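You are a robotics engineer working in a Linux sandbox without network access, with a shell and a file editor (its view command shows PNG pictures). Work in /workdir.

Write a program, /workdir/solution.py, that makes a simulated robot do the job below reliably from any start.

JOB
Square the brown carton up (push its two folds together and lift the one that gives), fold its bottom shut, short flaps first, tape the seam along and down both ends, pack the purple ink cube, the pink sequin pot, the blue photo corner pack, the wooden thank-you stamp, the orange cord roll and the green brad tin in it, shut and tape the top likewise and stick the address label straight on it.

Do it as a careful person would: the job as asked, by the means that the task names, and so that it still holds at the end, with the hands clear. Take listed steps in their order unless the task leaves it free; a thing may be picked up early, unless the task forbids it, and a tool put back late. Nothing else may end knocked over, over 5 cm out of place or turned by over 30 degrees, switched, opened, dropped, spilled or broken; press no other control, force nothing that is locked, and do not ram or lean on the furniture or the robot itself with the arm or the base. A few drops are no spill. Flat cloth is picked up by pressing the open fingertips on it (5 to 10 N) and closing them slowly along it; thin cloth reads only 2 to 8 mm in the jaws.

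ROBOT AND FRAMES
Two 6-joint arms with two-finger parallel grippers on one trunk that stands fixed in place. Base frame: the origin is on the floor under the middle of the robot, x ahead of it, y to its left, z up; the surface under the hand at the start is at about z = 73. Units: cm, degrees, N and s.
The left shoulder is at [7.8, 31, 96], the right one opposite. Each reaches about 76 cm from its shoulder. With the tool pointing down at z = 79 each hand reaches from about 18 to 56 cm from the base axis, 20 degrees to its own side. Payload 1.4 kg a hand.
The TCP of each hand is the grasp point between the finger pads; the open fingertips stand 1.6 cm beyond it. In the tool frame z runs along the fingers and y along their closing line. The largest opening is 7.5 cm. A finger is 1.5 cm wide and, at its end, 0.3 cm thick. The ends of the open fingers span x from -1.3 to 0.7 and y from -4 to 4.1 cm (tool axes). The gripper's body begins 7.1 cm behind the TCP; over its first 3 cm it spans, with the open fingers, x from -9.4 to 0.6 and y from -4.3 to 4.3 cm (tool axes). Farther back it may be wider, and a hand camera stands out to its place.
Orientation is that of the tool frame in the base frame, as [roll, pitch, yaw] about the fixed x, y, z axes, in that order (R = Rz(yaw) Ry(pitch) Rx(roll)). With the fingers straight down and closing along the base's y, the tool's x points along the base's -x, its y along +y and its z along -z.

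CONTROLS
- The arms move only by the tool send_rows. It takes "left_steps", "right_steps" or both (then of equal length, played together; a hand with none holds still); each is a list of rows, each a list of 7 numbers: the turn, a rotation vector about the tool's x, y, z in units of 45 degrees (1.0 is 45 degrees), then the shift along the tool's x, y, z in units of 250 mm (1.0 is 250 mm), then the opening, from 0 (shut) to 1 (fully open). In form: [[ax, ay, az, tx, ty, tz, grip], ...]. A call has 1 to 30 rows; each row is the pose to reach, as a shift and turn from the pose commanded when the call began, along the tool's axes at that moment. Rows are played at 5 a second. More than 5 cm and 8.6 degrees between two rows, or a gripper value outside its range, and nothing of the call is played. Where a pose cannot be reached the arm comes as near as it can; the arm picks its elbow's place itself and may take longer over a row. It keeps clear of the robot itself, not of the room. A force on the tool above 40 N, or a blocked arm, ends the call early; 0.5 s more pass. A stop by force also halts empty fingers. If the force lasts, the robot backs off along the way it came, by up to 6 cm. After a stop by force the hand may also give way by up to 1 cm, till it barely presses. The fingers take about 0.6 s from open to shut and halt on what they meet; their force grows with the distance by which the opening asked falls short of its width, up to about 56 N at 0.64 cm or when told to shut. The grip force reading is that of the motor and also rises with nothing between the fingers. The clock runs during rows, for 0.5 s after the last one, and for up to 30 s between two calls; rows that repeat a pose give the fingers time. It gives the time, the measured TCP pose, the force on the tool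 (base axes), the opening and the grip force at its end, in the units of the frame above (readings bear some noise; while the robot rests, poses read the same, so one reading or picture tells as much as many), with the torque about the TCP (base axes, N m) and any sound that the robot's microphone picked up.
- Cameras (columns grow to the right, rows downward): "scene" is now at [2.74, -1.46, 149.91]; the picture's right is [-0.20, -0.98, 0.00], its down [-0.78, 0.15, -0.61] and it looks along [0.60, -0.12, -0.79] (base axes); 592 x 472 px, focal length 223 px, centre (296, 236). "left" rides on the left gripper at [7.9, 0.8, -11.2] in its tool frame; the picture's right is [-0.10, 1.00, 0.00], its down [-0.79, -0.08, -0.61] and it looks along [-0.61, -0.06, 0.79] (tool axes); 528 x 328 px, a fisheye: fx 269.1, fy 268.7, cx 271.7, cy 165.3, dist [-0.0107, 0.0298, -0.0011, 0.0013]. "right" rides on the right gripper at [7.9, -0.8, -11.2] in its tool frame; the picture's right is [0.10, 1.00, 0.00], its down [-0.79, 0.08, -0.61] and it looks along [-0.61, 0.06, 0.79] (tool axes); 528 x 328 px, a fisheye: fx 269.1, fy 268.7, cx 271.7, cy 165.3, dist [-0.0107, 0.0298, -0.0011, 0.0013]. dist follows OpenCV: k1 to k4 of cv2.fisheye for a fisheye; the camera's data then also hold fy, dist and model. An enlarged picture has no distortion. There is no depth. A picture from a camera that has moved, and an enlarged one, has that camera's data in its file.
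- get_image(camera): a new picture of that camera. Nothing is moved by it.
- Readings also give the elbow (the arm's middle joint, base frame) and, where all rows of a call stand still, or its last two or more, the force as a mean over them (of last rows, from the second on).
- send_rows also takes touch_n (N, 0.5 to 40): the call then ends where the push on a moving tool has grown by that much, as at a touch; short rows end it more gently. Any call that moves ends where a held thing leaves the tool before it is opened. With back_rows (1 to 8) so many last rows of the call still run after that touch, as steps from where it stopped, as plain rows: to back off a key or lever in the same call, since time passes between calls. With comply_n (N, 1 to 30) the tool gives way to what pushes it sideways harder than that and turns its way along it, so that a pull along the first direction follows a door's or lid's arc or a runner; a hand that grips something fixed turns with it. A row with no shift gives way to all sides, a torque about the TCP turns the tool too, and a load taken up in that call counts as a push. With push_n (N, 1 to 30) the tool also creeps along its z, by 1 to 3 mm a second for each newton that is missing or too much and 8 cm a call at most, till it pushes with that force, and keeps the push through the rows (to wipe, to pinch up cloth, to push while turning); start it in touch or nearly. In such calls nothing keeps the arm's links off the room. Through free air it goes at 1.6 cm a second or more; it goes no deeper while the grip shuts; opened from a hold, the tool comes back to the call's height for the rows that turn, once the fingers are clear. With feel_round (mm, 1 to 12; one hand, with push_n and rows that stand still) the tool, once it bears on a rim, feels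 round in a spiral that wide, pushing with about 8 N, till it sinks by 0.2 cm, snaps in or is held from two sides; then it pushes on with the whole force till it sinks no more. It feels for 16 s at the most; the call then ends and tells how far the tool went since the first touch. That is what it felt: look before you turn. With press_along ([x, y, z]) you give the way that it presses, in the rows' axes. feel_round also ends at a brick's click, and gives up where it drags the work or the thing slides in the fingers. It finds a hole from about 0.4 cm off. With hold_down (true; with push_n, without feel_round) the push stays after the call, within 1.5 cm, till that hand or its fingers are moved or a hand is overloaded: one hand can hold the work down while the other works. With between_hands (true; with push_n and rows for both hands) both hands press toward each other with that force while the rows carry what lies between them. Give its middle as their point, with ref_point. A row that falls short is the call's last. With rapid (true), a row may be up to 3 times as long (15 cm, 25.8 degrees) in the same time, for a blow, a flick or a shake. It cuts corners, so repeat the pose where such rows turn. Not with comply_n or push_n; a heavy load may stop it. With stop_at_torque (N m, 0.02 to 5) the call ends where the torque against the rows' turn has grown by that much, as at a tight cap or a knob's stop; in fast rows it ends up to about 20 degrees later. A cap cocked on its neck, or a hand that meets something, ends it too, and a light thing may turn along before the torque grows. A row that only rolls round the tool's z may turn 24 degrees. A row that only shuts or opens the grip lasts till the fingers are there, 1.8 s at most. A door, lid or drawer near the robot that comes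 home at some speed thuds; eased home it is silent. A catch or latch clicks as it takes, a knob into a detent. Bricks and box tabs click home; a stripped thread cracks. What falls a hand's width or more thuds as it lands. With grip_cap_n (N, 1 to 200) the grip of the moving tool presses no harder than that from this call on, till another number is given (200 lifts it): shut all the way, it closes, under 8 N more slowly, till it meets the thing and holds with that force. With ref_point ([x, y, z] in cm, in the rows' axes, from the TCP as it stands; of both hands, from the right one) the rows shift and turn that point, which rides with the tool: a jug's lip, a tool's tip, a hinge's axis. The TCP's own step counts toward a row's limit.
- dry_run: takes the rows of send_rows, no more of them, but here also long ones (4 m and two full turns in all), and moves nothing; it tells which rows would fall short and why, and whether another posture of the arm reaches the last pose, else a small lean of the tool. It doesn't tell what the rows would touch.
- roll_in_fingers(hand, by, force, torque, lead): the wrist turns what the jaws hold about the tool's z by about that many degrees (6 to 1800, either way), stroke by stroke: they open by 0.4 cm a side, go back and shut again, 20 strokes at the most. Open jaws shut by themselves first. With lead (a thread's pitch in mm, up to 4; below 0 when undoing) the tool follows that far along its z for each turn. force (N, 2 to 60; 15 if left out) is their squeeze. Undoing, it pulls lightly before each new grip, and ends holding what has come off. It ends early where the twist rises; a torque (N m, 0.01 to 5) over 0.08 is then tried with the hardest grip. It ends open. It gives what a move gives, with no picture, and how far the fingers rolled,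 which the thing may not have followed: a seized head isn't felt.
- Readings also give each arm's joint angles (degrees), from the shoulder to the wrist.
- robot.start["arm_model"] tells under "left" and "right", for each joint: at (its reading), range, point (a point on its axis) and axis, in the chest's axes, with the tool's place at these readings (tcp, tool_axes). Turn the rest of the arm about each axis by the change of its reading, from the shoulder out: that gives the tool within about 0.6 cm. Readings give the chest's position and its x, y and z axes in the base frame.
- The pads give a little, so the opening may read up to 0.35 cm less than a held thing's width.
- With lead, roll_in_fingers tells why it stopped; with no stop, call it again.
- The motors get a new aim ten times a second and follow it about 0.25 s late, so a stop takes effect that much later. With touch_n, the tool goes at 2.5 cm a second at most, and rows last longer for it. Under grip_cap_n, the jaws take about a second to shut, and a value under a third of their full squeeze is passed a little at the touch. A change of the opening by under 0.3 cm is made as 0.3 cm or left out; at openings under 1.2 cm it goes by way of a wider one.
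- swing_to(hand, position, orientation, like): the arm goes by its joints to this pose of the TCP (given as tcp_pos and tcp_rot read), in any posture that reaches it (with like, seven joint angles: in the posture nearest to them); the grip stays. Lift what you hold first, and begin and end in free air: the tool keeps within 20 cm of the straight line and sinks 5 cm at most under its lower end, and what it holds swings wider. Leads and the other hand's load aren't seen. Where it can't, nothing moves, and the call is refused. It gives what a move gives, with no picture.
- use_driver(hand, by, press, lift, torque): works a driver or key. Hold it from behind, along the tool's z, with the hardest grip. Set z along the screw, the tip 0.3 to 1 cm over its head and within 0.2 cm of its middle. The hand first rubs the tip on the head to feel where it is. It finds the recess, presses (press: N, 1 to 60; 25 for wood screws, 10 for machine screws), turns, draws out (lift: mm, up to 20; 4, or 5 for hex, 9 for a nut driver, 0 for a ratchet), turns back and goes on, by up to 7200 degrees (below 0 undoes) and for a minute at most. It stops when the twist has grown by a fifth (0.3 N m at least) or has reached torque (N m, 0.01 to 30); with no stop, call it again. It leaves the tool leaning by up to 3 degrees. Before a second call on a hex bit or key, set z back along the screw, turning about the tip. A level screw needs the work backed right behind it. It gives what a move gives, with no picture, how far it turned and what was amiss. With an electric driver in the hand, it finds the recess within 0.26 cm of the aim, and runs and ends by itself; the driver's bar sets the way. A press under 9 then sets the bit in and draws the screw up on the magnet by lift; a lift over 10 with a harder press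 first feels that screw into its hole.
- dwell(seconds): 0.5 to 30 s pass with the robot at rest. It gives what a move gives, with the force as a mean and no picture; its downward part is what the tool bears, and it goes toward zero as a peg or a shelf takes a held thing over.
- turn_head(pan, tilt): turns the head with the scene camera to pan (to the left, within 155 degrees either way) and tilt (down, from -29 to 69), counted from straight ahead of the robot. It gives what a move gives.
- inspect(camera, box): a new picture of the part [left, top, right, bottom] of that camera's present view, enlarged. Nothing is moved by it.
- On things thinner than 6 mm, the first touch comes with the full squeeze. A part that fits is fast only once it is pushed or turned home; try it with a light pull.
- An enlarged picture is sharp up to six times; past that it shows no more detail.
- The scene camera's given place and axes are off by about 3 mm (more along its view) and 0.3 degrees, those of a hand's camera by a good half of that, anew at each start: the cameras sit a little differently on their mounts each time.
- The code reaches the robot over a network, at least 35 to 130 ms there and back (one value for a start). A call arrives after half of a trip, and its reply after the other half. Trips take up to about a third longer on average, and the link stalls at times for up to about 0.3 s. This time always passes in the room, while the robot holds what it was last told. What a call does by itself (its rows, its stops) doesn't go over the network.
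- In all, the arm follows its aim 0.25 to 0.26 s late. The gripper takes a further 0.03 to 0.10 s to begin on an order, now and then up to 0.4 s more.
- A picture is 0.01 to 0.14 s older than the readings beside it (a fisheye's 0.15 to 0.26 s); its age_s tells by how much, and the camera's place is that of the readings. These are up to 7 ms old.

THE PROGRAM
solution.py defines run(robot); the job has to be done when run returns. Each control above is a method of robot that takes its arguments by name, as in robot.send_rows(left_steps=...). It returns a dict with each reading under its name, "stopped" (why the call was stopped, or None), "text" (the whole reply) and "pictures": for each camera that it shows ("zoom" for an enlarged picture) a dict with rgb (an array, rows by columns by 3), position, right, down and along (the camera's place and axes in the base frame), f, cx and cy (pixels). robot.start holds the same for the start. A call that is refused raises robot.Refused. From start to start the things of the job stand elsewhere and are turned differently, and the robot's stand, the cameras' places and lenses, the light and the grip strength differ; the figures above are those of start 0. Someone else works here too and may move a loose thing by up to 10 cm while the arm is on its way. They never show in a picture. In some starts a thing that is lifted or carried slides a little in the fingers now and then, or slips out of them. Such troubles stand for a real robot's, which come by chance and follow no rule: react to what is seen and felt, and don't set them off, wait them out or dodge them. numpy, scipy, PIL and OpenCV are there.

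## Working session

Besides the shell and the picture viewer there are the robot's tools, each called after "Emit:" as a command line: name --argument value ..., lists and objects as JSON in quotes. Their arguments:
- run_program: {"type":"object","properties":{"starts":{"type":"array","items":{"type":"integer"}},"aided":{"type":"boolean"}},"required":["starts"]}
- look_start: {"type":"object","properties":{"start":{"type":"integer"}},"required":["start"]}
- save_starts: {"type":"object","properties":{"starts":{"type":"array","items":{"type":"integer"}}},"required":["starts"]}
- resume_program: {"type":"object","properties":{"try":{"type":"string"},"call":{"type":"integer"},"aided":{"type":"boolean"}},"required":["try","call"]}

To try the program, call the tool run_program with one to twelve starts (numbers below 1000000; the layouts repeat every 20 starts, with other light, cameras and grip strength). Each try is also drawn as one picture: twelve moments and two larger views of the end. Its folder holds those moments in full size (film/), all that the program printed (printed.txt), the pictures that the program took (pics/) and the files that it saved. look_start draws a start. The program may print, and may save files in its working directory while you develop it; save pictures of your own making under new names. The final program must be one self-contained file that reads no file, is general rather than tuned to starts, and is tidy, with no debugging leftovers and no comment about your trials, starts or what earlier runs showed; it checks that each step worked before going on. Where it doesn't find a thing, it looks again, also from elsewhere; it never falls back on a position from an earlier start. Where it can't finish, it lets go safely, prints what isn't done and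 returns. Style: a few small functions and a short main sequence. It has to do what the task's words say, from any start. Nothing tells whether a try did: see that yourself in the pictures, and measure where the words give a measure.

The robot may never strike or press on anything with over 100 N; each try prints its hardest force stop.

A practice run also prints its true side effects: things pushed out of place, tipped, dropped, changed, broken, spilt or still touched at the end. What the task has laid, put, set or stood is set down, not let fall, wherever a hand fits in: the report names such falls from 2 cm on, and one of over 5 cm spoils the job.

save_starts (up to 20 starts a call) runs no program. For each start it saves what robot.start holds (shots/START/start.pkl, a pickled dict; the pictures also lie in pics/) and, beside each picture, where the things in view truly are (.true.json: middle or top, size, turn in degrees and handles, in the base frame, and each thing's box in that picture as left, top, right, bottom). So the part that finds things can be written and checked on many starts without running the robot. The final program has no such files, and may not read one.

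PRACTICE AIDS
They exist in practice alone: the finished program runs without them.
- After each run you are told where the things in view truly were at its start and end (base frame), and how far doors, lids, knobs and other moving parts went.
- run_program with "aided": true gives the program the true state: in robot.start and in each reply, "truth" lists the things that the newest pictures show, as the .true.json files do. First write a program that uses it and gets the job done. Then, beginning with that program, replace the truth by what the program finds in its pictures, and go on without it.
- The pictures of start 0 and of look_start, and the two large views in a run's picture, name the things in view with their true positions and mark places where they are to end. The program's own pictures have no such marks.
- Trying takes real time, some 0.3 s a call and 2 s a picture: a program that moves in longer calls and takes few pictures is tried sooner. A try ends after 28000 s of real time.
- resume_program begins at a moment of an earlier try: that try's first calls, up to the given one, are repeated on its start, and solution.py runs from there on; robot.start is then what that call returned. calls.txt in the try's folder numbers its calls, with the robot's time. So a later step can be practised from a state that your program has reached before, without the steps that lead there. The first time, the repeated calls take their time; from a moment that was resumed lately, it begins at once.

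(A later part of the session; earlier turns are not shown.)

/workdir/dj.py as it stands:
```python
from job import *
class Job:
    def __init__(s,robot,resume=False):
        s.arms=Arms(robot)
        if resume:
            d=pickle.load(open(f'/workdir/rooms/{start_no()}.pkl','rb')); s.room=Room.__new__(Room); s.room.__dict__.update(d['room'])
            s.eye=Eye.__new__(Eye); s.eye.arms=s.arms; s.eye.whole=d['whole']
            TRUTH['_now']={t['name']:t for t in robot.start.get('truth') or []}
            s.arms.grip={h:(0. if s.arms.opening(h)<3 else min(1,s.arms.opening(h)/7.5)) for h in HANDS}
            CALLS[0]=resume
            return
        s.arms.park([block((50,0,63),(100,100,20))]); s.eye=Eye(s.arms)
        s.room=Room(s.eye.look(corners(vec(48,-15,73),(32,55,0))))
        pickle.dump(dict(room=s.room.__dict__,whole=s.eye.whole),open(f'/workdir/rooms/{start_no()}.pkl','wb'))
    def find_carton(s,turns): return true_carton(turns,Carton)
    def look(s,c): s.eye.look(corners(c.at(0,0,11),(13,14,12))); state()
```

```bash
cd /workdir && cat mk.sh && cat core.py
```

```text
#!/bin/bash
cat core.py aid.py cam.py see.py box.py job.py dj.py "$@" | grep -v '^from \(base\|dev\|col\|core\|aid\|cam\|see\|job\|box\|dj\) import' > /workdir/solution.py; cd /workdir; python3 -c "import solution"
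import itertools

import cv2
import numpy as np
from scipy import ndimage, optimize
from scipy.spatial.transform import Rotation

X, Y, Z = np.eye(3)
TABLE = 73.0
HANDS = ("left", "right")
SIDE = {"left": 1, "right": -1}


class Failed(Exception):
    """A step of the job did not work."""


# ---------------------------------------------------------------- geometry

def vec(*values):
    return np.array(values, float)


def unit(v):
    return v / np.linalg.norm(v, axis=-1, keepdims=True)


def rot(axis, degrees):
    return Rotation.from_rotvec(np.multiply.outer(np.radians(degrees), axis)).as_matrix()


def turn_between(a, b):
    return np.degrees(Rotation.from_matrix(a.T @ b).magnitude())


def sin(degrees):
    return np.sin(np.radians(degrees))


def cos(degrees):
    return np.cos(np.radians(degrees))


def heading(v):
    return np.degrees(np.arctan2(v[..., 1], v[..., 0]))


def wrap(degrees, period=360):
    return (degrees + period / 2) % period - period / 2


DOWN = rot(Y, 180)


def tool(yaw=0, lean=0, pitch=0, roll=0):
    """Fingers down, rolled, their tips pitched ahead and leant to the left, all turned by yaw."""
    return rot(Z, yaw) @ rot(X, lean) @ rot(Y, -pitch) @ DOWN @ rot(Z, roll)


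# ---------------------------------------------------------------- the arms' model

LIMITS = vec((-148, 173), (-88, 118), (2, 175), (-88, 88), (2, 178), (-118, 118))
STIFFNESS = vec(250, 250, 250, 12.5, 12.5, 10)
UPPER_ARM, FOREARM, WRIST_LINK, WRIST = 26.4, 25.224, 7.4, vec(-4.4, 0, -16.63)
PARK = {"left": vec(-10, -35, 120, 75, 90, 0), "right": vec(-65, -20, 110, 70, 90, 0)}


def forward(hand, q):
    """Tool position and axes, and points along the arm, for arrays of joint angles."""
    s = -SIDE[hand]
    q1, q2, q3, q4, q5, q6 = np.moveaxis(np.asarray(q, float)[..., None], -2, 0)
    out, across = cos(q1) * X + sin(s * q1) * Y, cos(q1) * Y - sin(s * q1) * X

    def rising(angle):
        return cos(angle) * out + sin(angle) * Z

    shoulder = vec(6, -30 * s, 96) + 2 * out
    elbow = shoulder + UPPER_ARM * rising(90 - q2)
    joint = elbow + FOREARM * rising(103.76 - q2 - q3)
    link, up = rising(90 - q2 - q3 - q4), rising(180 - q2 - q3 - q4)
    wrist = joint + WRIST_LINK * link
    z = sin(q5) * link + s * cos(q5) * across
    x = np.cross(up, z) * sin(s * q6) - up * cos(q6)
    axes = np.stack([x, np.cross(z, x), z], -1)
    back = elbow + 5 * rising(180 - q2 - q3)
    arm = [wrist, wrist + 5.5 * up, joint, (joint + wrist + 5 * up) / 2, (elbow + back) / 2]
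    arm += [joint + (back - joint) * t for t in (.25, .5, .75)]
    return wrist - axes @ WRIST, axes, np.stack(arm, -2)


def inverse(hand, p, axes):
    """Joint angles for arrays of tool poses, and the degrees left to the nearest limit."""
    s = -SIDE[hand]
    w = p + axes @ WRIST - vec(6, -30 * s, 96)
    out = unit(w * (1, 1, 0))
    x, y, z = np.moveaxis(axes, -1, 0)
    pitch = np.degrees(np.arctan2(-z[..., 2], (z * out).sum(-1)))
    up = sin(pitch)[..., None] * out + cos(pitch)[..., None] * Z
    r = (w * out).sum(-1) - 2 - WRIST_LINK * cos(pitch)
    h = w[..., 2] + WRIST_LINK * sin(pitch)
    d = np.hypot(r, h)
    bend = np.arccos(np.clip((d * d + UPPER_ARM ** 2 - FOREARM ** 2) / (2 * d * UPPER_ARM), -1, 1))
    q2 = 90 - np.degrees(np.arctan2(h, r) + bend)
    q3 = 103.76 - q2 - np.degrees(np.arctan2(h - UPPER_ARM * cos(q2), r - UPPER_ARM * sin(q2)))
    q5 = np.degrees(np.arccos(np.clip(s * (z * np.cross(Z, out)).sum(-1), -1, 1)))
    q6 = np.degrees(np.arctan2(s * (y * up).sum(-1), -(x * up).sum(-1)))
    q = np.stack([s * heading(w), q2, q3, wrap(pitch - q2 - q3 + 90), q5, q6], -1)
    margin = np.minimum(q - LIMITS[:, 0], LIMITS[:, 1] - q).min(-1)
    return q, np.minimum(margin, (51.2 - d) * 10)


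def braced(hand, p, axes, *loads):
    """The pose to command so that the soft arm stays at (p, axes) while it exerts (force, tool point) loads."""
    q = inverse(hand, p, axes)[0]
    places, frames, _ = forward(hand, q + np.degrees(1e-4) * np.eye(6))
    torque = sum((places + frames @ at - p - axes @ at) @ force for force, at in loads) * 100
    return forward(hand, np.clip(q + np.degrees(torque / STIFFNESS), LIMITS[:, 0] + .5, LIMITS[:, 1] - .5))[:2]


def balls(hand, q, grip, extra=()):
    """The arm and the hand, without the fingertips, as balls: their middles and radii."""
    p, axes, arm = forward(hand, q)
    parts = [(-4.4, 0, -10, 3.1), (-4.4, 0, -13, 3.1), (-8.2, 0, -9.3, 1.7), (8, 0, -11.7, 2), (3.5, 0, -11.7, 1)]
    parts += [(x, y, -7, 1.3) for x in (-8.4, -4.4, -.6) for y in (-3.1, 0, 3.1)]
    for s, (x, z, radius) in itertools.product((1, -1), ((-8.3, -5.8, 1.3), (-.7, -5.8, 1.3), (-4.6, -3.6, .9), (-.4, -3.3, .9))):
        parts.append((x, s * (grip * 3.75 + radius), z, radius))
    parts = np.array(parts + list(extra))
    middles = p[..., None, :] + np.einsum("...ij,kj->...ki", axes, parts[:, :3])
    return np.concatenate([middles, arm], -2), np.concatenate([parts[:, 3], (3.3, 4.2, 4.5, 4, 6, 4, 4.2, 4.5)])


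def block(middle, half, axes=np.eye(3)):
    return np.asarray(middle, float), np.asarray(half, float), axes


def clearance(middles, radii, blocks):
    """The least gap between the balls and the blocks."""
    gaps = []
    for middle, half, axes in blocks:
        d = np.abs((middles - middle) @ axes) - half
        gaps.append((np.linalg.norm(np.maximum(d, 0), axis=-1) + np.minimum(d.max(-1), 0) - radii).min(-1))
    return np.min(gaps, 0)


def easiest(hand, options, poses, grip, blocks, cost=lambda *option: 0, extra=(), room=1.5):
    """Of all combinations of options, the one whose poses(...) keep best within reach and clear of the blocks."""
    options = list(itertools.product(*options))
    paths = [poses(*option) for option in options]
    q, margin = inverse(hand, *(np.array([[pose[i] for pose in path] for path in paths]) for i in (0, 1)))
    margin, gap = margin.min(-1), clearance(*balls(hand, q, grip, extra), blocks).min(-1)
    score = np.array([cost(*option) for option in options], float)
    score += np.maximum(0, 15 - margin) * 2 + np.maximum(0, 4 - margin) * 50
    score += np.maximum(0, room - gap) * 30 + np.maximum(0, .4 - gap) * 200
    best = int(np.argmin(score))
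    note("easiest", hand, options[best], "margin", margin[best].round(), "gap", gap[best].round(1))
    return options[best]


def free_way(hand, start, goal, grip, blocks, extra=()):
    """Joint angles from start to goal, by way of the posture that keeps the way short and clear."""
    extra = list(extra) + [(-.3, s * grip * 3.75, .6, 1.2) for s in (1, -1)]
    random = np.random.default_rng(0)
    vias = start + (goal - start) * random.uniform(.1, .9, (240, 1))
    vias += random.normal(size=(240, 6)) * (25, 30, 30, 25, 15, 15) * np.linspace(0, 1.3, 240)[:, None]
    vias = np.clip(vias, LIMITS[:, 0] + (0, 30, 25, 3, 10, 3), LIMITS[:, 1] - (0, 0, 20, 3, 10, 3))[:, None]
    t = np.linspace(0, 1, 13)[1:, None]
    ways = np.concatenate([start + (vias - start) * t, vias + (goal - vias) * t], 1)
    middles, radii = balls(hand, ways, grip, extra)
    length = np.linalg.norm(np.diff(middles[..., [0, -9], :], axis=1), axis=-1).sum((1, 2))
    lack = np.maximum(0, 4 - clearance(middles, radii, blocks))
    cramped = np.maximum(0, 24 - np.linalg.norm(middles[..., -8, :2] - (6, 30 * SIDE[hand]), axis=-1)).max(1)
    cramped += np.maximum(0, 3 - inverse(hand, *forward(hand, ways)[:2])[1]).max(1)
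    best = int(np.argmin(length / 2 + (lack ** 2).sum(1) * 3 + lack.max(1) * 30 + cramped * 10))
    if lack[best].max() > 3: note("TIGHT way", hand, 4 - lack[best].max(), lack[best].argmax())
    return ways[best]


# ---------------------------------------------------------------- moving

class Arms:
    """The robot, with the pose and the grip that each hand was last told."""

    def __init__(self, robot):
        self.robot, self.reading = robot, robot.start
        self.aim = {hand: self.pose(hand) for hand in HANDS}
        self.grip = {hand: min(1.0, self.opening(hand) / 7.5) for hand in HANDS}

    def call(self, name, **arguments):
        reply = getattr(self.robot, name)(**arguments)
        if "left_tcp_pos" in reply:
            self.reading = reply
        return reply

    def pose(self, hand):
        axes = Rotation.from_euler("xyz", self.reading[hand + "_tcp_rot"], degrees=True).as_matrix()
        return np.array(self.reading[hand + "_tcp_pos"], float), axes

    def point(self, hand, at):
        p, axes = self.pose(hand)
        return p + axes @ at

    def force(self, hand):
        return np.array(self.reading[hand + "_contact_force"], float)

    def opening(self, hand):
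        return self.reading[hand + "_opening"]

    def play(self, paths, step=3.0, turn=7.0, **options):
        """Take the hands together through their lists of poses (position, axes[, grip]); False if stopped."""
        count = max(len(path) for path in paths.values())
        rows = {hand: [(*self.aim[hand], self.grip[hand])] for hand in paths}
        for i in range(count):
            legs = {hand: (rows[hand][-1], path[min(i, len(path) - 1)]) for hand, path in paths.items()}
            parts = max(max(np.linalg.norm(b[0] - a[0]) / step, turn_between(a[1], b[1]) / turn) for a, b in legs.values())
            parts = max(1, int(np.ceil(parts)))
            for hand, (a, b) in legs.items():
                swing = Rotation.from_matrix(a[1].T @ b[1]).as_rotvec()
                for t in np.arange(1, parts + 1) / parts:
                    axes = a[1] @ Rotation.from_rotvec(swing * t).as_matrix()
                    rows[hand].append((a[0] + (b[0] - a[0]) * t, axes, b[2] if len(b) > 2 else a[2]))
        check_rows(rows)
        for first in range(1, len(next(iter(rows.values()))), 30):
            steps = {}
            for hand in paths:
                (p0, axes0), chunk = self.aim[hand], rows[hand][first:first + 30]
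                steps[hand + "_steps"] = [
                    [*(Rotation.from_matrix(axes0.T @ axes).as_rotvec(degrees=True) / 45).tolist(),
                     *(axes0.T @ (p - p0) / 25).tolist(), float(grip)] for p, axes, grip in chunk]
                self.aim[hand], self.grip[hand] = chunk[-1][:2], chunk[-1][2]
            if self.call("send_rows", **steps, **options)["stopped"]:
                note("STOPPED", self.reading["stopped"])
                self.aim.update({hand: self.pose(hand) for hand in paths})
                return False
        return True

    def shift(self, step=3.0, **shifts):
        return self.play({hand: [(self.aim[hand][0] + by, self.aim[hand][1])] for hand, by in shifts.items()}, step)

    def jaws(self, **grips):
        return self.play({hand: [(*self.aim[hand], grip)] * 3 for hand, grip in grips.items()})

    def travel(self, goals, blocks, extra=()):
        """Bring the hands through free air to their goals (position, axes, grip)."""
        paths = {}
        for hand, (p, axes, grip) in goals.items():
            ends = inverse(hand, *self.aim[hand])[0], inverse(hand, p, axes)[0]
            way = free_way(hand, *ends, max(grip, self.grip[hand]), blocks, extra if hand == "right" else ())
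            paths[hand] = [(*pose, grip) for pose in zip(*forward(hand, way)[:2])]
        if not self.play(paths, 4.5, 8.0):
            raise Failed("an arm met something on its way")

    def park(self, blocks, *hands):
        self.travel({hand: (*forward(hand, PARK[hand])[:2], self.grip[hand]) for hand in hands or HANDS}, blocks)

    def settle(self, goals, tolerance=.12):
        """Correct the commands for sag and friction until the hands read as at their goals (position, axes)."""
        for _ in range(3):
            errors = {hand: goal[0] - self.pose(hand)[0] for hand, goal in goals.items()}
            errors = {hand: error for hand, error in errors.items() if np.linalg.norm(error) > tolerance}
            if errors:
                self.shift(**{hand: np.clip(error * .8, -1, 1) for hand, error in errors.items()})

    def touch_down(self, hand, reach=3.0):
        """Lower the hand until it no longer follows; the height that it then reads."""
        for _ in range(int(reach / .4)):
            before = self.pose(hand)[0][2]
            self.shift(**{hand: -.4 * Z})
            height = self.pose(hand)[0][2]
            if self.force(hand)[2] > 3.5 and before - height < .22 and height > self.aim[hand][0][2] + .1:
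                return height
        raise Failed("a hand did not find the surface under it")
```

```bash
cd /workdir && cat aid.py cam.py box.py job.py dj.py t1.py
```

```text
from core import *
import os, re, json, pickle
np.set_printoptions(precision=2, suppress=True, linewidth=170)
CALLS=[0]
def note(*a):
    print(f'[{CALLS[0]}]', *[(np.round(x,1) if isinstance(x,(float,np.ndarray)) else x) for x in a])
def check_rows(rows):
    for h,r in rows.items():
        q,m=inverse(h,np.array([x[0] for x in r]),np.array([x[1] for x in r]))
        if m[1:].min()<.4: note('REACH',h,m.argmin(),len(m),r[m.argmin()][0],q[m.argmin()].round())
_call=Arms.call
TRUTH={}
def _c(self,name,**k):
    r=_call(self,name,**k); CALLS[0]+=1
    if r.get('truth'): TRUTH.update({t['name']:t for t in r['truth']}); TRUTH['_now']={t['name']:t for t in r['truth']}
    return r
Arms.call=_c
def start_no(): return int(re.findall(r'start(\d+)',os.getcwd())[-1])
def state(tag=''):
    s=[]
    for k,t in TRUTH.get('_now',{}).items():
        if 'carton' in k:
            n=''.join(w[0] for w in k.split()[2:]) or 'C'
            if n=='i': pass
            elif 'now' in t:
                if abs(t['now'])>1.5 and n not in('bw','rw','lw'): s.append(f"{n}={t['now']:.0f}")
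            else: s.append(f"C{t['centre']} yaw{t['yaw']:.0f} tilt{t['tilt']}")
    note(tag,' '.join(s),'w',wall_angle())
def show(arms,tag,*hands,at=np.zeros(3)):
    for h in hands or HANDS:
        p,R=arms.pose(h); pc,Rc=arms.aim[h]
        note(tag,h[0],arms.point(h,at),'err',p-pc,'rerr',Rotation.from_matrix(R@Rc.T).as_rotvec(degrees=True),'F',arms.force(h),'o',arms.opening(h))
def true_carton(turns,carton_class):
    T=TRUTH['_now']; t=T['brown carton']; yaw=wrap(t['yaw']+90,180); C=rot(Z,yaw)
    o=np.array(t['centre'])+C@rot(Y,90*turns)@[0,0,7.65]
    return carton_class(o[0],o[1],yaw,turns,wall_angle())
def wall_angle():
    T=TRUTH['_now']
    for k in ('left','right'):
        if f'brown carton {k} wall' in T: return T[f'brown carton {k} wall']['now']
    return 180-T['brown carton back wall']['now'] if 'brown carton back wall' in T else 90.0
from core import *


# ---------------------------------------------------------------- cameras

def project(picture, points):
    """Pixels (column, row) of points in the base frame, in a picture without distortion."""
    d = points - picture["position"]
    across = np.stack([d @ picture["right"], d @ picture["down"]], -1)
    return vec(picture["cx"], picture["cy"]) + picture["f"] * across / (d @ picture["along"])[..., None]


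def at_height(picture, pixels, z):
    """The points at height z that these pixels show."""
    across = (pixels - vec(picture["cx"], picture["cy"])) / picture["f"]
    rays = across @ np.array([picture["right"], picture["down"]]) + picture["along"]
    return picture["position"] + rays * (z - picture["position"][2]) / rays[..., 2:]


def corners(middle, half, axes=np.eye(3)):
    return middle + (np.array(list(itertools.product((-1, 1), repeat=3))) * half) @ axes.T


class Eye:
    """The head camera, aimed at the table."""

    def __init__(self, arms):
        self.arms = arms
        arms.call("turn_head", pan=-15, tilt=55)
        self.whole = arms.call("get_image", camera="scene")["pictures"]["scene"]

    def look(self, points):
        """An enlarged picture that holds these points."""
        size = vec(*self.whole["rgb"].shape[1::-1])
        pixels = project(self.whole, points)
        low, high = pixels.min(0), pixels.max(0)
        half = size * np.clip(((high - low) / size).max(), 1 / 6, 1) / 2
        middle = np.clip((low + high) / 2, half, size - half)
        box = np.concatenate([middle - half, middle + half]).round().astype(int).tolist()
        return self.arms.call("inspect", camera="scene", box=box)["pictures"]["zoom"]
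from see import *


# ---------------------------------------------------------------- the carton

LONG, WIDE, HIGH, FLAP, CARD = 22.0, 15.0, 10.1, 7.5, .35


class Carton:
    """The carton on the table: x runs away from the robot, y along its long walls, z up from the table."""

    def __init__(self, x, y, yaw, turns=0, angle=90.0):
        self.foot, self.yaw, self.axes = vec(x, y, TABLE), yaw, rot(Z, yaw)
        self.turns, self.angle = turns, angle
        self.rim = HIGH + (FLAP if turns == 1 else 2 * CARD)

    def at(self, x, y, z):
        return self.foot + self.axes @ vec(x, y, z)

    def box(self, low, high):
        low, high = vec(*low), vec(*high)
        return block(self.at(*(low + high) / 2), (high - low) / 2, self.axes)

    def blocks(self):
        """The room that the carton takes with its flaps open."""
        depth, height = ((12.6, 15.7), (7.9, 25.2), (12.6, 15.7), (7.9, 18.4))[self.turns]
        return [self.box((-depth, -11.4, 0), (depth, 11.4, height))]
from box import *


# ---------------------------------------------------------------- squaring the carton up

TIP = vec(-.25, 0, 1.6)
CORNER = vec(.5, 0, 1.6)
PAD = vec(.5, -3.75, 1.6)


def placed(point, axes, at):
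    """The tool pose that puts the tool's point `at` on this point."""
    return point - axes @ at, axes


def fold(angle, inward=0.0):
    """Where the right fold is, from the middle of the lowest wall, when the walls stand at this angle."""
    return vec(0, -LONG / 2 - (WIDE - inward) * cos(angle), CARD + (WIDE - inward) * sin(angle))


def hold_heights(arms, **heights):
    for _ in range(4):
        errors = {hand: height - arms.pose(hand)[0][2] for hand, height in heights.items()}
        if max(map(abs, errors.values())) > .07:
            arms.shift(**{hand: error * Z for hand, error in errors.items()})


def take_folds(job, carton):
    """Stand a fingertip on the table beside each fold of the flat carton."""
    arms, blocks = job.arms, job.room.blocks()
    flat = carton.box((-12.6, -26, 0), (12.6, 11, 1.2))

    def left(x, lean, pitch, twist):
        axes = tool(carton.yaw + twist, -lean, pitch)
        return [placed(carton.at(x, y, 0), axes, CORNER) for y in (12.6, 10.3)]

    def right(pitch, twist):
        axes = tool(carton.yaw + twist, 16, pitch)
        return [placed(carton.at(x, 0, 0) + carton.axes @ shift, axes, PAD) for shift in (-27.6 * Y, fold(90), fold(145))]

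    x, *rest = easiest("left", ((0, -2, -3.5), (35, 28), (20, 30, 40, 50), (0, -12, 12, 24)), left, 0, blocks,
                       lambda x, lean, pitch, twist: abs(twist) / 3 - x - lean + abs(pitch - 30) / 5, room=2)
    goals = {"left": (*left(x, *rest)[0], 0)}
    goals["right"] = (*right(*easiest("right", ((20, 30, 40), (0, -12, 12)), right, 1, blocks,
                                      lambda pitch, twist: pitch / 3 + abs(twist)))[0], 1)
    arms.travel({hand: (p + 5 * Z, axes, grip) for hand, (p, axes, grip) in goals.items()}, blocks + [flat])
    arms.play({hand: [(p + 1.3 * Z, axes)] for hand, (p, axes, _) in goals.items()}, 2)
    arms.settle({hand: (p + 1.1 * Z, axes) for hand, (p, axes, _) in goals.items()}, .3)
    return x, {hand: arms.touch_down(hand) for hand in HANDS}


def pop_open(job, carton, floor, level):
    """Push the folds together at the height of their hinges and lift the right one; whether it gave."""
    arms, along = job.arms, carton.axes @ Y
    hold_heights(arms, left=floor["left"] + .25, right=floor["right"] + level)
    arms.shift(.5, left=-1.8 * along, right=.3 * along)
    arms.shift(left=-.5 * Z)

    def lag():
        p, axes = arms.aim["right"]
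        return (p + axes @ PAD - arms.point("right", PAD)) @ along

    free = lag()
    for _ in range(10):
        arms.shift(right=.5 * along)
        if lag() - free > .6:
            break
    start, axes = arms.aim["right"]

    def pushing(angle, by):
        return start + carton.axes @ (fold(angle) - fold(2)) + by * along, axes

    path = [pushing(angle, np.interp(angle, (2, 17, 45), (0, 5, 2.5))) for angle in range(5, 57, 4)]
    for part in (path[:4], path[4:8], path[8:]):
        arms.play({"right": part}, 1.5)
        note(wall_angle(), TRUTH["brown carton inside"]["top"][2], arms.force("right"), arms.point("right", PAD)[2])
    for angle in (60, 66, None):
        span = np.linalg.norm(arms.point("right", PAD) - arms.point("left", CORNER))
        note("span", span, arms.force("right"))
        if span < 34.5:
            return pushing
        if angle:
            path.append(pushing(angle, 2.5))
            arms.play({"right": path[-1:]}, 1.5)
    arms.play({"right": path[::-1] + [pushing(2, -2.5)]}, 1.5)
    return None


def lean_over(job, carton, start, end):
    """With a fingertip bearing on the top of the lying carton, lean its walls from start to end and let them back."""
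    arms, step = job.arms, 4.5 * np.sign(end - start)
    axes, lowest = arms.aim["right"][1], arms.point("right", PAD)[2] - WIDE * (sin(start) - sin(end))
    way_back = []
    for angle in np.arange(start, end + 3 * step, step):
        wall = carton.axes @ vec(0, -cos(angle), sin(angle))
        way_back.insert(0, (arms.aim["right"][0] + wall * (1 + abs(end - angle) / 40), axes))
        easing = np.clip((arms.force("right") @ wall - 7) / 25, -.2, .5)
        arms.shift(right=carton.axes @ (fold(angle + step) - fold(angle)) + easing * wall)
        note("lean", angle + step, wall_angle(), arms.force("right"), arms.point("right", PAD)[2] - lowest)
        if arms.point("right", PAD)[2] < lowest + .35:
            break
    arms.call("dwell", seconds=20)
    state()
    arms.play({"right": way_back + [(way_back[-1][0] + 4 * Z, axes)]}, 1.5)


def square_up(job):
    arms = job.arms
    carton = job.find_carton(0)
    x, floor = take_folds(job, carton)
    pushing = pop_open(job, carton, floor, .8)
    if not pushing:
        raise Failed("the carton does not open")
    along = carton.axes @ Y
    slide = np.clip(carton.at(0, 11, 0)[1] + 12, 0, 10)
    arms.play({"right": [pushing(66, .8)], "left": [(arms.aim["left"][0] + 2 * Z, arms.aim["left"][1])]}, 1.5)
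    note(floor, arms.pose("left")[0], arms.aim["left"][0]); state()
    foot, axes = arms.aim["left"]
    paths = {"left": [], "right": []}
    for t in np.linspace(0, 1, 9)[1:]:
        p, turned = pushing(66 + 32 * t, .8 - .4 * t)
        paths["right"].append((p - slide * t * along - .3 * t * Z, turned))
        paths["left"].append((foot - slide * t * along + t * Z, axes))
    arms.play(paths)
    show(arms, "98", "right", at=PAD); state()
    for _ in range(4):
        if arms.force("right")[2] < 5:
            arms.shift(right=-.25 * Z)
    show(arms, "press", "right", at=PAD); state()
    arms.shift(left=axes @ vec(0, 0, -8) + 6 * Z)
    arms.park(job.room.blocks() + [carton.box((-13, -22, 0), (13, 14 - slide, 16))], "left")
    state()
    lean_over(job, carton, 95, 134)
    state()


# ---------------------------------------------------------------- turning the carton over

HEEL = vec(-1, 0, 1.6)
MIDDLE = (CARD + WIDE / 2, FLAP + HIGH / 2, CARD + WIDE / 2, 2 * CARD + HIGH / 2)
SQUEEZE = 12.0


def cone(spread, swing):
    """A tool that points to the right, but for a spread toward ahead (swing 0) or down (swing 90)."""
    slant = vec(cos(swing), 0, -sin(swing))
    z, x = sin(spread) * slant - cos(spread) * Y, cos(spread) * slant + sin(spread) * Y
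    return np.column_stack([x, np.cross(z, x), z])


def stand_up(job, carton, goal):
    """Pinch the upper flap of the carton's open end, lift it, and roll the carton onto its other end as goal."""
    arms, blocks = job.arms, job.room.blocks()
    height, depth = 1.5 * CARD + WIDE, MIDDLE[goal.turns] + HIGH / 2
    first = carton.at(-HIGH / 2, 0, height)
    rolling = [goal.at(*(rot(Y, tilt) @ vec(-depth, 0, height) - (WIDE / 2 + CARD) * X)) for tilt in (65, 72, 78, 84, 90)]
    top = TABLE + np.hypot(depth, height) + 1.3
    hinges = [first]
    for t, rise in ((.15, .4), (.3, .75), (.5, 1), (.75, 1), (1, .9)):
        hinges.append((first + (rolling[0] - first) * t) * (1, 1, 0) + Z * (first[2] + (top - first[2]) * rise))
    hinges += rolling
    yaws = np.interp(range(11), (0, 5), (carton.yaw, goal.yaw))

    def poses(spread, swing, y):
        swings = np.interp(range(11), (0, 2, 5, 6, 10), (swing, swing + 5, 76, 76, 66))
        path = [placed(hinge + rot(Z, yaw) @ (rot(Y, angle) @ vec(-4.3, y, 0)), rot(Z, yaw) @ cone(spread, angle), TIP)
                for hinge, yaw, angle in zip(hinges, yaws, swings)]
        edge, slant = carton.at(-HIGH / 2 - FLAP, y, height + .7), carton.axes @ rot(Y, swing) @ X
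        return [placed(edge + deep * slant, path[0][1], TIP) for deep in (-3, 3.2)] + path

    path = poses(*easiest("left", ((40, 50, 60, 70), (20, 28, 36), (0, 2.5, 5)), poses, .8, blocks,
                          lambda spread, swing, y: abs(spread - 50) / 5 + swing / 2 + y))
    arms.travel({"left": (*path[0], .8)}, blocks + carton.blocks())
    arms.settle({"left": path[0]}, .3)
    sag = arms.aim["left"][0] - path[0][0]
    path = [(p + sag, axes) for p, axes in path]
    arms.play({"left": path[1:2]}, 1.5)
    job.look(carton)
    arms.play({"left": [(*path[1], .4), (*path[2], .1), (*path[2], 0), (*path[2], 0)]}, 1)
    note(arms.opening("left")); state()
    for part in (path[3:5], path[5:8], path[8:9], path[9:]):
        arms.play({"left": part}, 1.5, 4)
        note(arms.force("left")); state()
    p, axes = path[-1]
    arms.play({"left": [(p + goal.axes @ vec(.7, 0, .3), axes, .5), (p + goal.axes @ vec(1.8, 0, 1), axes, .9),
                        (p + goal.axes @ vec(2, 0, 1.5), axes, .9), (p + goal.axes @ vec(1, 0, 6), axes, .9)]}, 1.5)
    state()
    arms.park(blocks + goal.blocks(), "left")


def quarter_turn(job, carton, goal):
    """Take the carton by its end walls, turn it about its long axis and set it down as goal.

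    The two tips of the open left hand turn it, while it pivots on the tip of the shut right hand."""
    arms, blocks = job.arms, job.room.blocks()
    start, end = carton.at(0, 0, MIDDLE[carton.turns]), goal.at(0, 0, MIDDLE[goal.turns])
    spot, grip = ((vec(0, 0, 2.8), 1), (vec(-2.8, 0, 0), 1), (vec(-1.8, 0, 2.8), .7))[carton.turns]
    stations = []
    for lift, t in [(0, 0), (1.5, 0)] + [(1.5, t) for t in np.linspace(0, 1, 13)[1:]] + [(-.3, 1)]:
        middle, axes = start + (end - start) * t, rot(Z, carton.yaw + (goal.yaw - carton.yaw) * t)
        middle[2] = TABLE + lift + MIDDLE[carton.turns] * cos(90 * t) + MIDDLE[goal.turns] * sin(90 * t)
        stations.append((middle + axes @ rot(Y, 90 * t) @ spot, axes, t))

    def left(spread, swing):
        return [placed(p + axes @ Y * (LONG / 2 + CARD), axes @ cone(spread, swing + 90 * t), HEEL) for p, axes, t in stations]

    def right(lean, pitch):
        return [placed(p - axes @ Y * (LONG / 2 + CARD), axes @ tool(0, lean, pitch), TIP) for p, axes, _ in stations]

    paths = {"left": left(*easiest("left", ((14, 17, 20), range(30, 61, 5)), left, grip, blocks,
                                   lambda spread, swing: abs(swing - 45) / 10 + spread)),
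             "right": right(*easiest("right", ((48,), range(0, 51, 10)), right, 0, blocks, lambda lean, pitch: abs(pitch - 15) / 5))}

    def inward(hand, i):
        return -SIDE[hand] * stations[i][1] @ Y

    def holding(depth, *steps):
        return {hand: [braced(hand, paths[hand][i][0] + depth * inward(hand, i), paths[hand][i][1], (SQUEEZE * inward(hand, i), TIP))
                       for i in steps] for hand in HANDS}

    def push(i):
        return -np.mean([arms.force(hand) @ inward(hand, i) for hand in HANDS])

    arms.travel({hand: (*path[0], grip * (hand == "left")) for hand, path in holding(-6, 0).items()}, blocks + carton.blocks())
    for depth in (-3, *np.arange(-1.2, 1.7, .4)):
        arms.play(holding(depth, 0), 1.2)
        if push(0) > SQUEEZE - .7:
            break
    note("depth", depth, push(0)); state()
    for steps in ((1,), (2, 3), (4, 5, 6), (7, 8, 9), (10, 11, 12, 13), (14,)):
        arms.play(holding(depth, *steps), 2, 5)
        note(depth, push(steps[-1]), arms.force("left"), arms.force("right")); state()
        depth += np.clip((SQUEEZE - push(steps[-1])) / 8, -.3, .5)
    arms.play(holding(-6, -1), 1.2)
    state()
    arms.park(blocks + goal.blocks())


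# ---------------------------------------------------------------- shutting an end

def on_flap(hinge, outward, angle, radius):
    """A point on the outer face of a flap that is folded by this angle."""
    return hinge + (CARD * cos(angle) - radius * sin(angle)) * outward + (radius * cos(angle) + CARD * sin(angle)) * Z


def fold_short_flaps(job, carton):
    """Fold both short flaps in as far as they go and hold them there, so that they spring back to level."""
    arms, blocks = job.arms, job.room.blocks()
    rim = carton.rim
    long_flaps = [carton.box((s * 7.7 - .2, -11, 0), (s * 7.7 + .2, 11, rim + FLAP)) for s in (1, -1)]

    def arc(hand, x, pitch, twist, angles=(-18, 90, 135)):
        outward = SIDE[hand] * carton.axes @ Y
        axes = tool(carton.yaw + twist, -30 * SIDE[hand], pitch, 90 * SIDE[hand])
        return [placed(on_flap(carton.at(x, SIDE[hand] * LONG / 2, rim), outward, angle, 5.2), axes, TIP) for angle in angles]

    ways = {hand: easiest(hand, ((0, 1, 2), (0, 6, 12, 18, 24), (0, -10, 10)), lambda *way: arc(hand, *way), 0, blocks + long_flaps,
                          lambda x, pitch, twist: x + pitch / 3 + abs(twist) / 3, room=1) for hand in HANDS}
    starts = {hand: arc(hand, *ways[hand])[0] for hand in HANDS}
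    arms.travel({hand: (p + SIDE[hand] * carton.axes @ Y * 2, axes, 0) for hand, (p, axes) in starts.items()}, blocks + carton.blocks())
    for angles in (range(-18, 31, 12), range(42, 91, 12), range(100, 121, 10)):
        arms.play({hand: arc(hand, *ways[hand], angles) for hand in HANDS}, 1.5)
        note(angles[-1], arms.force("left"), arms.force("right")); state()
    moving = list(HANDS)
    for angle in range(125, 156, 5):
        arms.play({hand: arc(hand, *ways[hand], [angle]) for hand in moving})
        note(angle, arms.force("left"), arms.force("right")); state()
        moving = [hand for hand in moving if arms.force(hand) @ carton.axes @ vec(0, -.7 * SIDE[hand], .7) < 7]
        if not moving:
            break
    arms.call("dwell", seconds=20)
    arms.play({hand: arc(hand, *ways[hand], range(120, 29, -15)) for hand in HANDS}, 2)
    arms.shift(left=5 * Z, right=5 * Z)
    state()
from job import *
class Job:
    def __init__(s,robot,resume=False):
        s.arms=Arms(robot)
        if resume:
            d=pickle.load(open(f'/workdir/rooms/{start_no()}.pkl','rb')); s.room=Room.__new__(Room); s.room.__dict__.update(d['room'])
            s.eye=Eye.__new__(Eye); s.eye.arms=s.arms; s.eye.whole=d['whole']
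            TRUTH['_now']={t['name']:t for t in robot.start.get('truth') or []}
            s.arms.grip={h:(0. if s.arms.opening(h)<3 else min(1,s.arms.opening(h)/7.5)) for h in HANDS}
            CALLS[0]=resume
            return
        s.arms.park([block((50,0,63),(100,100,20))]); s.eye=Eye(s.arms)
        s.room=Room(s.eye.look(corners(vec(48,-15,73),(32,55,0))))
        pickle.dump(dict(room=s.room.__dict__,whole=s.eye.whole),open(f'/workdir/rooms/{start_no()}.pkl','wb'))
    def find_carton(s,turns): return true_carton(turns,Carton)
    def look(s,c): s.eye.look(corners(c.at(0,0,11),(13,14,12))); state()
from dj import *
def run(robot):
    job=Job(robot,44)
    c=job.find_carton(0); g=Carton(max(36,job.room.edge+9),-19,0,1)
    stand_up(job,c,g); job.look(g)
    c=job.find_carton(1); fold_short_flaps(job,c); job.arms.park(job.room.blocks()+c.blocks()); job.look(c)
```

Emit:
resume_program --try "035_start1" --call 44 --aided true

```text
start 1: the program ran to its end; ended at 165 s after 29 calls; force stops 10, the hardest at 57 N; side effects: none; picture: runs/045_start1/film.png
truly, at the start (base frame, cm): brown carton middle [41.7, -12.7, 73.2], turned -106.0 degrees; purple ink cube middle [35.2, 30.9, 74.6], turned -102.0 degrees; brown carton inside top [37.4, -11.5, 80.8], turned -106.0 degrees; pink sequin pot middle [34.1, 23.4, 74.8], turned -97.0 degrees; blue photo corner pack middle [33.0, 15.9, 74.7], turned -101.0 degrees; wooden thank-you stamp middle [42.7, 29.8, 74.7], turned -96.0 degrees; orange cord roll middle [41.6, 22.3, 74.9], turned -100.0 degrees; green brad tin middle [40.5, 14.8, 74.5], turned -95.0 degrees; address label middle [55.6, 11.2, 80.5], turned -80.0 degrees; brown carton left bottom flap middle [34.5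, -7.0, 73.8], turned to 0.0 degrees (shut 90.0, open 0.0); brown carton front bottom flap middle [33.2, -10.2, 73.2], turned to 0.0 degrees (shut 90.0, open 0.0); brown carton left wall middle [42.7, -9.3, 73.8], turned to 2.0 degrees (shut 90.0, open 0.0); brown carton back bottom flap middle [29.0, -24.6, 74.1], turned to 0.0 degrees (shut 90.0, open 0.0); supplies tray middle [37.9, 22.8, 73.5], turned -98.0 degrees; brown carton back wall middle [37.5, -27.1, 74.1], turned to 178.0 degrees (shut 90.0, open 0.0); brown carton left top flap middle [50.8, -11.7, 73.8], turned to 0.0 degrees (shut 90.0, open 0.0)
truly, at the end (base frame, cm): brown carton middle [29.7, -20.8, 85.6], turned -81.0 degrees; purple ink cube middle [35.2, 30.9, 74.6], turned -102.0 degrees; brown carton inside top [37.3, -19.7, 90.1], turned -81.0 degrees; pink sequin pot middle [34.1, 23.4, 74.8], turned -97.0 degrees; blue photo corner pack middle [33.0, 15.9, 74.7], turned -101.0 degrees; wooden thank-you stamp middle [42.7, 29.8, 74.7], turned -96.0 degrees; orange cord roll middle [41.6, 22.3, 74.9], turned -100.0 degrees; green brad tin middle [40.5, 14.8, 74.5], turned -95.0 degrees; address label middle [55.6, 11.2, 80.5], turned -80.0 degrees; window handle middle [39.4, 52.9, 110.7], turned to 0.0 degrees (shut 0.0, open 90.0); brown carton right bottom flap middle [39.0, -32.0, 94.1], turned to 1.3 degrees (shut 90.0, open 0.0); brown carton front bottom flap middle [29.8, -20.8, 94.5], turned to 1.1 degrees (shut 90.0, open 0.0); supplies tray middle [37.9, 22.8, 73.5], turned -98.0 degrees; brown carton right wall middle [39.0, -32.1, 85.6], turned to 79.8 degrees (shut 90.0, open 0.0); brown carton right top flap middle [39.0, -32.1, 77.2], turned to -0.0 degrees (shut 90.0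, open 0.0); brown carton front top flap middle [29.8, -20.8, 76.8], turned to 0.9 degrees (shut 90.0, open 0.0)
truly, parts that move: brown carton left bottom flap turns from 90 (shut) to 0 (open) degrees: 0 at the start, 0 to 3.4 on the way, 1.3 at the end; brown carton front bottom flap turns from 90 (shut) to 0 (open) degrees: 0 at the start, 0 to 1.3 on the way, 1.1 at the end; brown carton left wall turns from 90 (shut) to 0 (open) degrees: 2 at the start, 2 to 92.6 on the way, 79.8 at the end; brown carton back bottom flap turns from 90 (shut) to 0 (open) degrees: 0 at the start, -19.7 to 22.7 on the way, 7 at the end; brown carton back wall turns from 90 (shut) to 0 (open) degrees: 178 at the start, 87.4 to 178 on the way, 94 at the end; brown carton left top flap turns from 90 (shut) to 0 (open) degrees: 0 at the start, 0 to 0 on the way, -0 at the end; window handle turns from 0 (shut) to 90 (open) degrees: 0 at the start, 0 to 0 on the way, 0 at the end; brown carton right bottom flap turns from 90 (shut) to 0 (open) degrees: 0 at the start, 0 to 2.2 on the way, 1.3 at the end
1] STOPPED stopped in row 5 (right hand): the force on the tool passed its limit at 41 N (the readings are from after the stop); the commanded pose is now the measured one
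[61] 120 [0.8 4.7 5.1] [-2.4 -3.8  7.8]
[61]  C[30.6, -17.6, 85.6] yaw-89 tilt90 lbf=3 rbf=2 bbf=7 w 86.0
[62] STOPPED stopped in row 3 (left hand): the force on the tool passed its limit at 48 N (the readings are from after the stop); the commanded pose is now the measured one
[62] 125 [0.8 3.1 3.2] [-1.2 -4.6  4.4]
[62]  C[31.3, -18.4, 85.6] yaw-86 tilt90 lbf=3 rbf=2 bbf=7 w 85.8
[63] STOPPED stopped in row 4 (right hand): the force on the tool passed its limit at 46 N (the readings are from after the stop); the commanded pose is now the measured one
[63] 130 [-0.3  5.   4.9] [-1.7 -4.   5.6]
[63]  C[31.7, -18.5, 85.6] yaw-85 tilt90 lbf=3 rbf=2 bbf=7 w 84.6
[64] STOPPED stopped in row 4 (left hand): the force on the tool passed its limit at 52 N (the readings are from after the stop); the commanded pose is now the measured one
[64] 135 [-1.3  5.5  6.9] [ 0.1 -3.2  5.3]
[64]  C[31.9, -18.9, 85.6] yaw-85 tilt90 lbf=3 rbf=2 bbf=7 w 83.1
[65] STOPPED stopped in row 5 (left hand): the force on the tool passed its limit at 48 N (the readings are from after the stop); the commanded pose is now the measured one
[65] 140 [-0.5  7.   6.2] [-0.8 -2.8  5.2]
[65]  C[31.7, -19.3, 85.6] yaw-84 tilt90 lbf=3 rbf=2 bbf=7 w 82.3
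[66] STOPPED stopped in row 5 (left hand): the force on the tool passed its limit at 47 N (the readings are from after the stop); the commanded pose is now the measured one
[66] 145 [0.3 5.5 6.5] [-0.7 -3.7  5. ]
[66]  C[31.6, -19.5, 85.6] yaw-84 tilt90 lbf=3 bbf=7 w 80.3
[67] STOPPED stopped in row 5 (left hand): the force on the tool passed its limit at 46 N (the readings are from after the stop); the commanded pose is now the measured one
[67] 150 [0.2 6.3 8.6] [-1.  -2.8  5.2]
[67]  C[31.3, -19.7, 85.6] yaw-83 tilt90 lbf=3 bbf=7 w 77.0
[68] STOPPED stopped in row 5 (right hand): the force on the tool passed its limit at 57 N (the readings are from after the stop); the commanded pose is now the measured one
[68] 155 [0.8 4.3 8.2] [-1.4 -3.   7.3]
[68]  C[31.3, -20.0, 85.6] yaw-83 tilt90 lbf=3 bbf=7 w 74.1
[70] STOPPED stopped in row 7 (right hand): the force on the tool passed its limit at 52 N (the readings are from after the stop); the commanded pose is now the measured one
[71]  C[29.7, -20.8, 85.6] yaw-81 tilt90 bbf=7 w 79.8
[73]  C[29.7, -20.8, 85.6] yaw-81 tilt90 w 79.8
```

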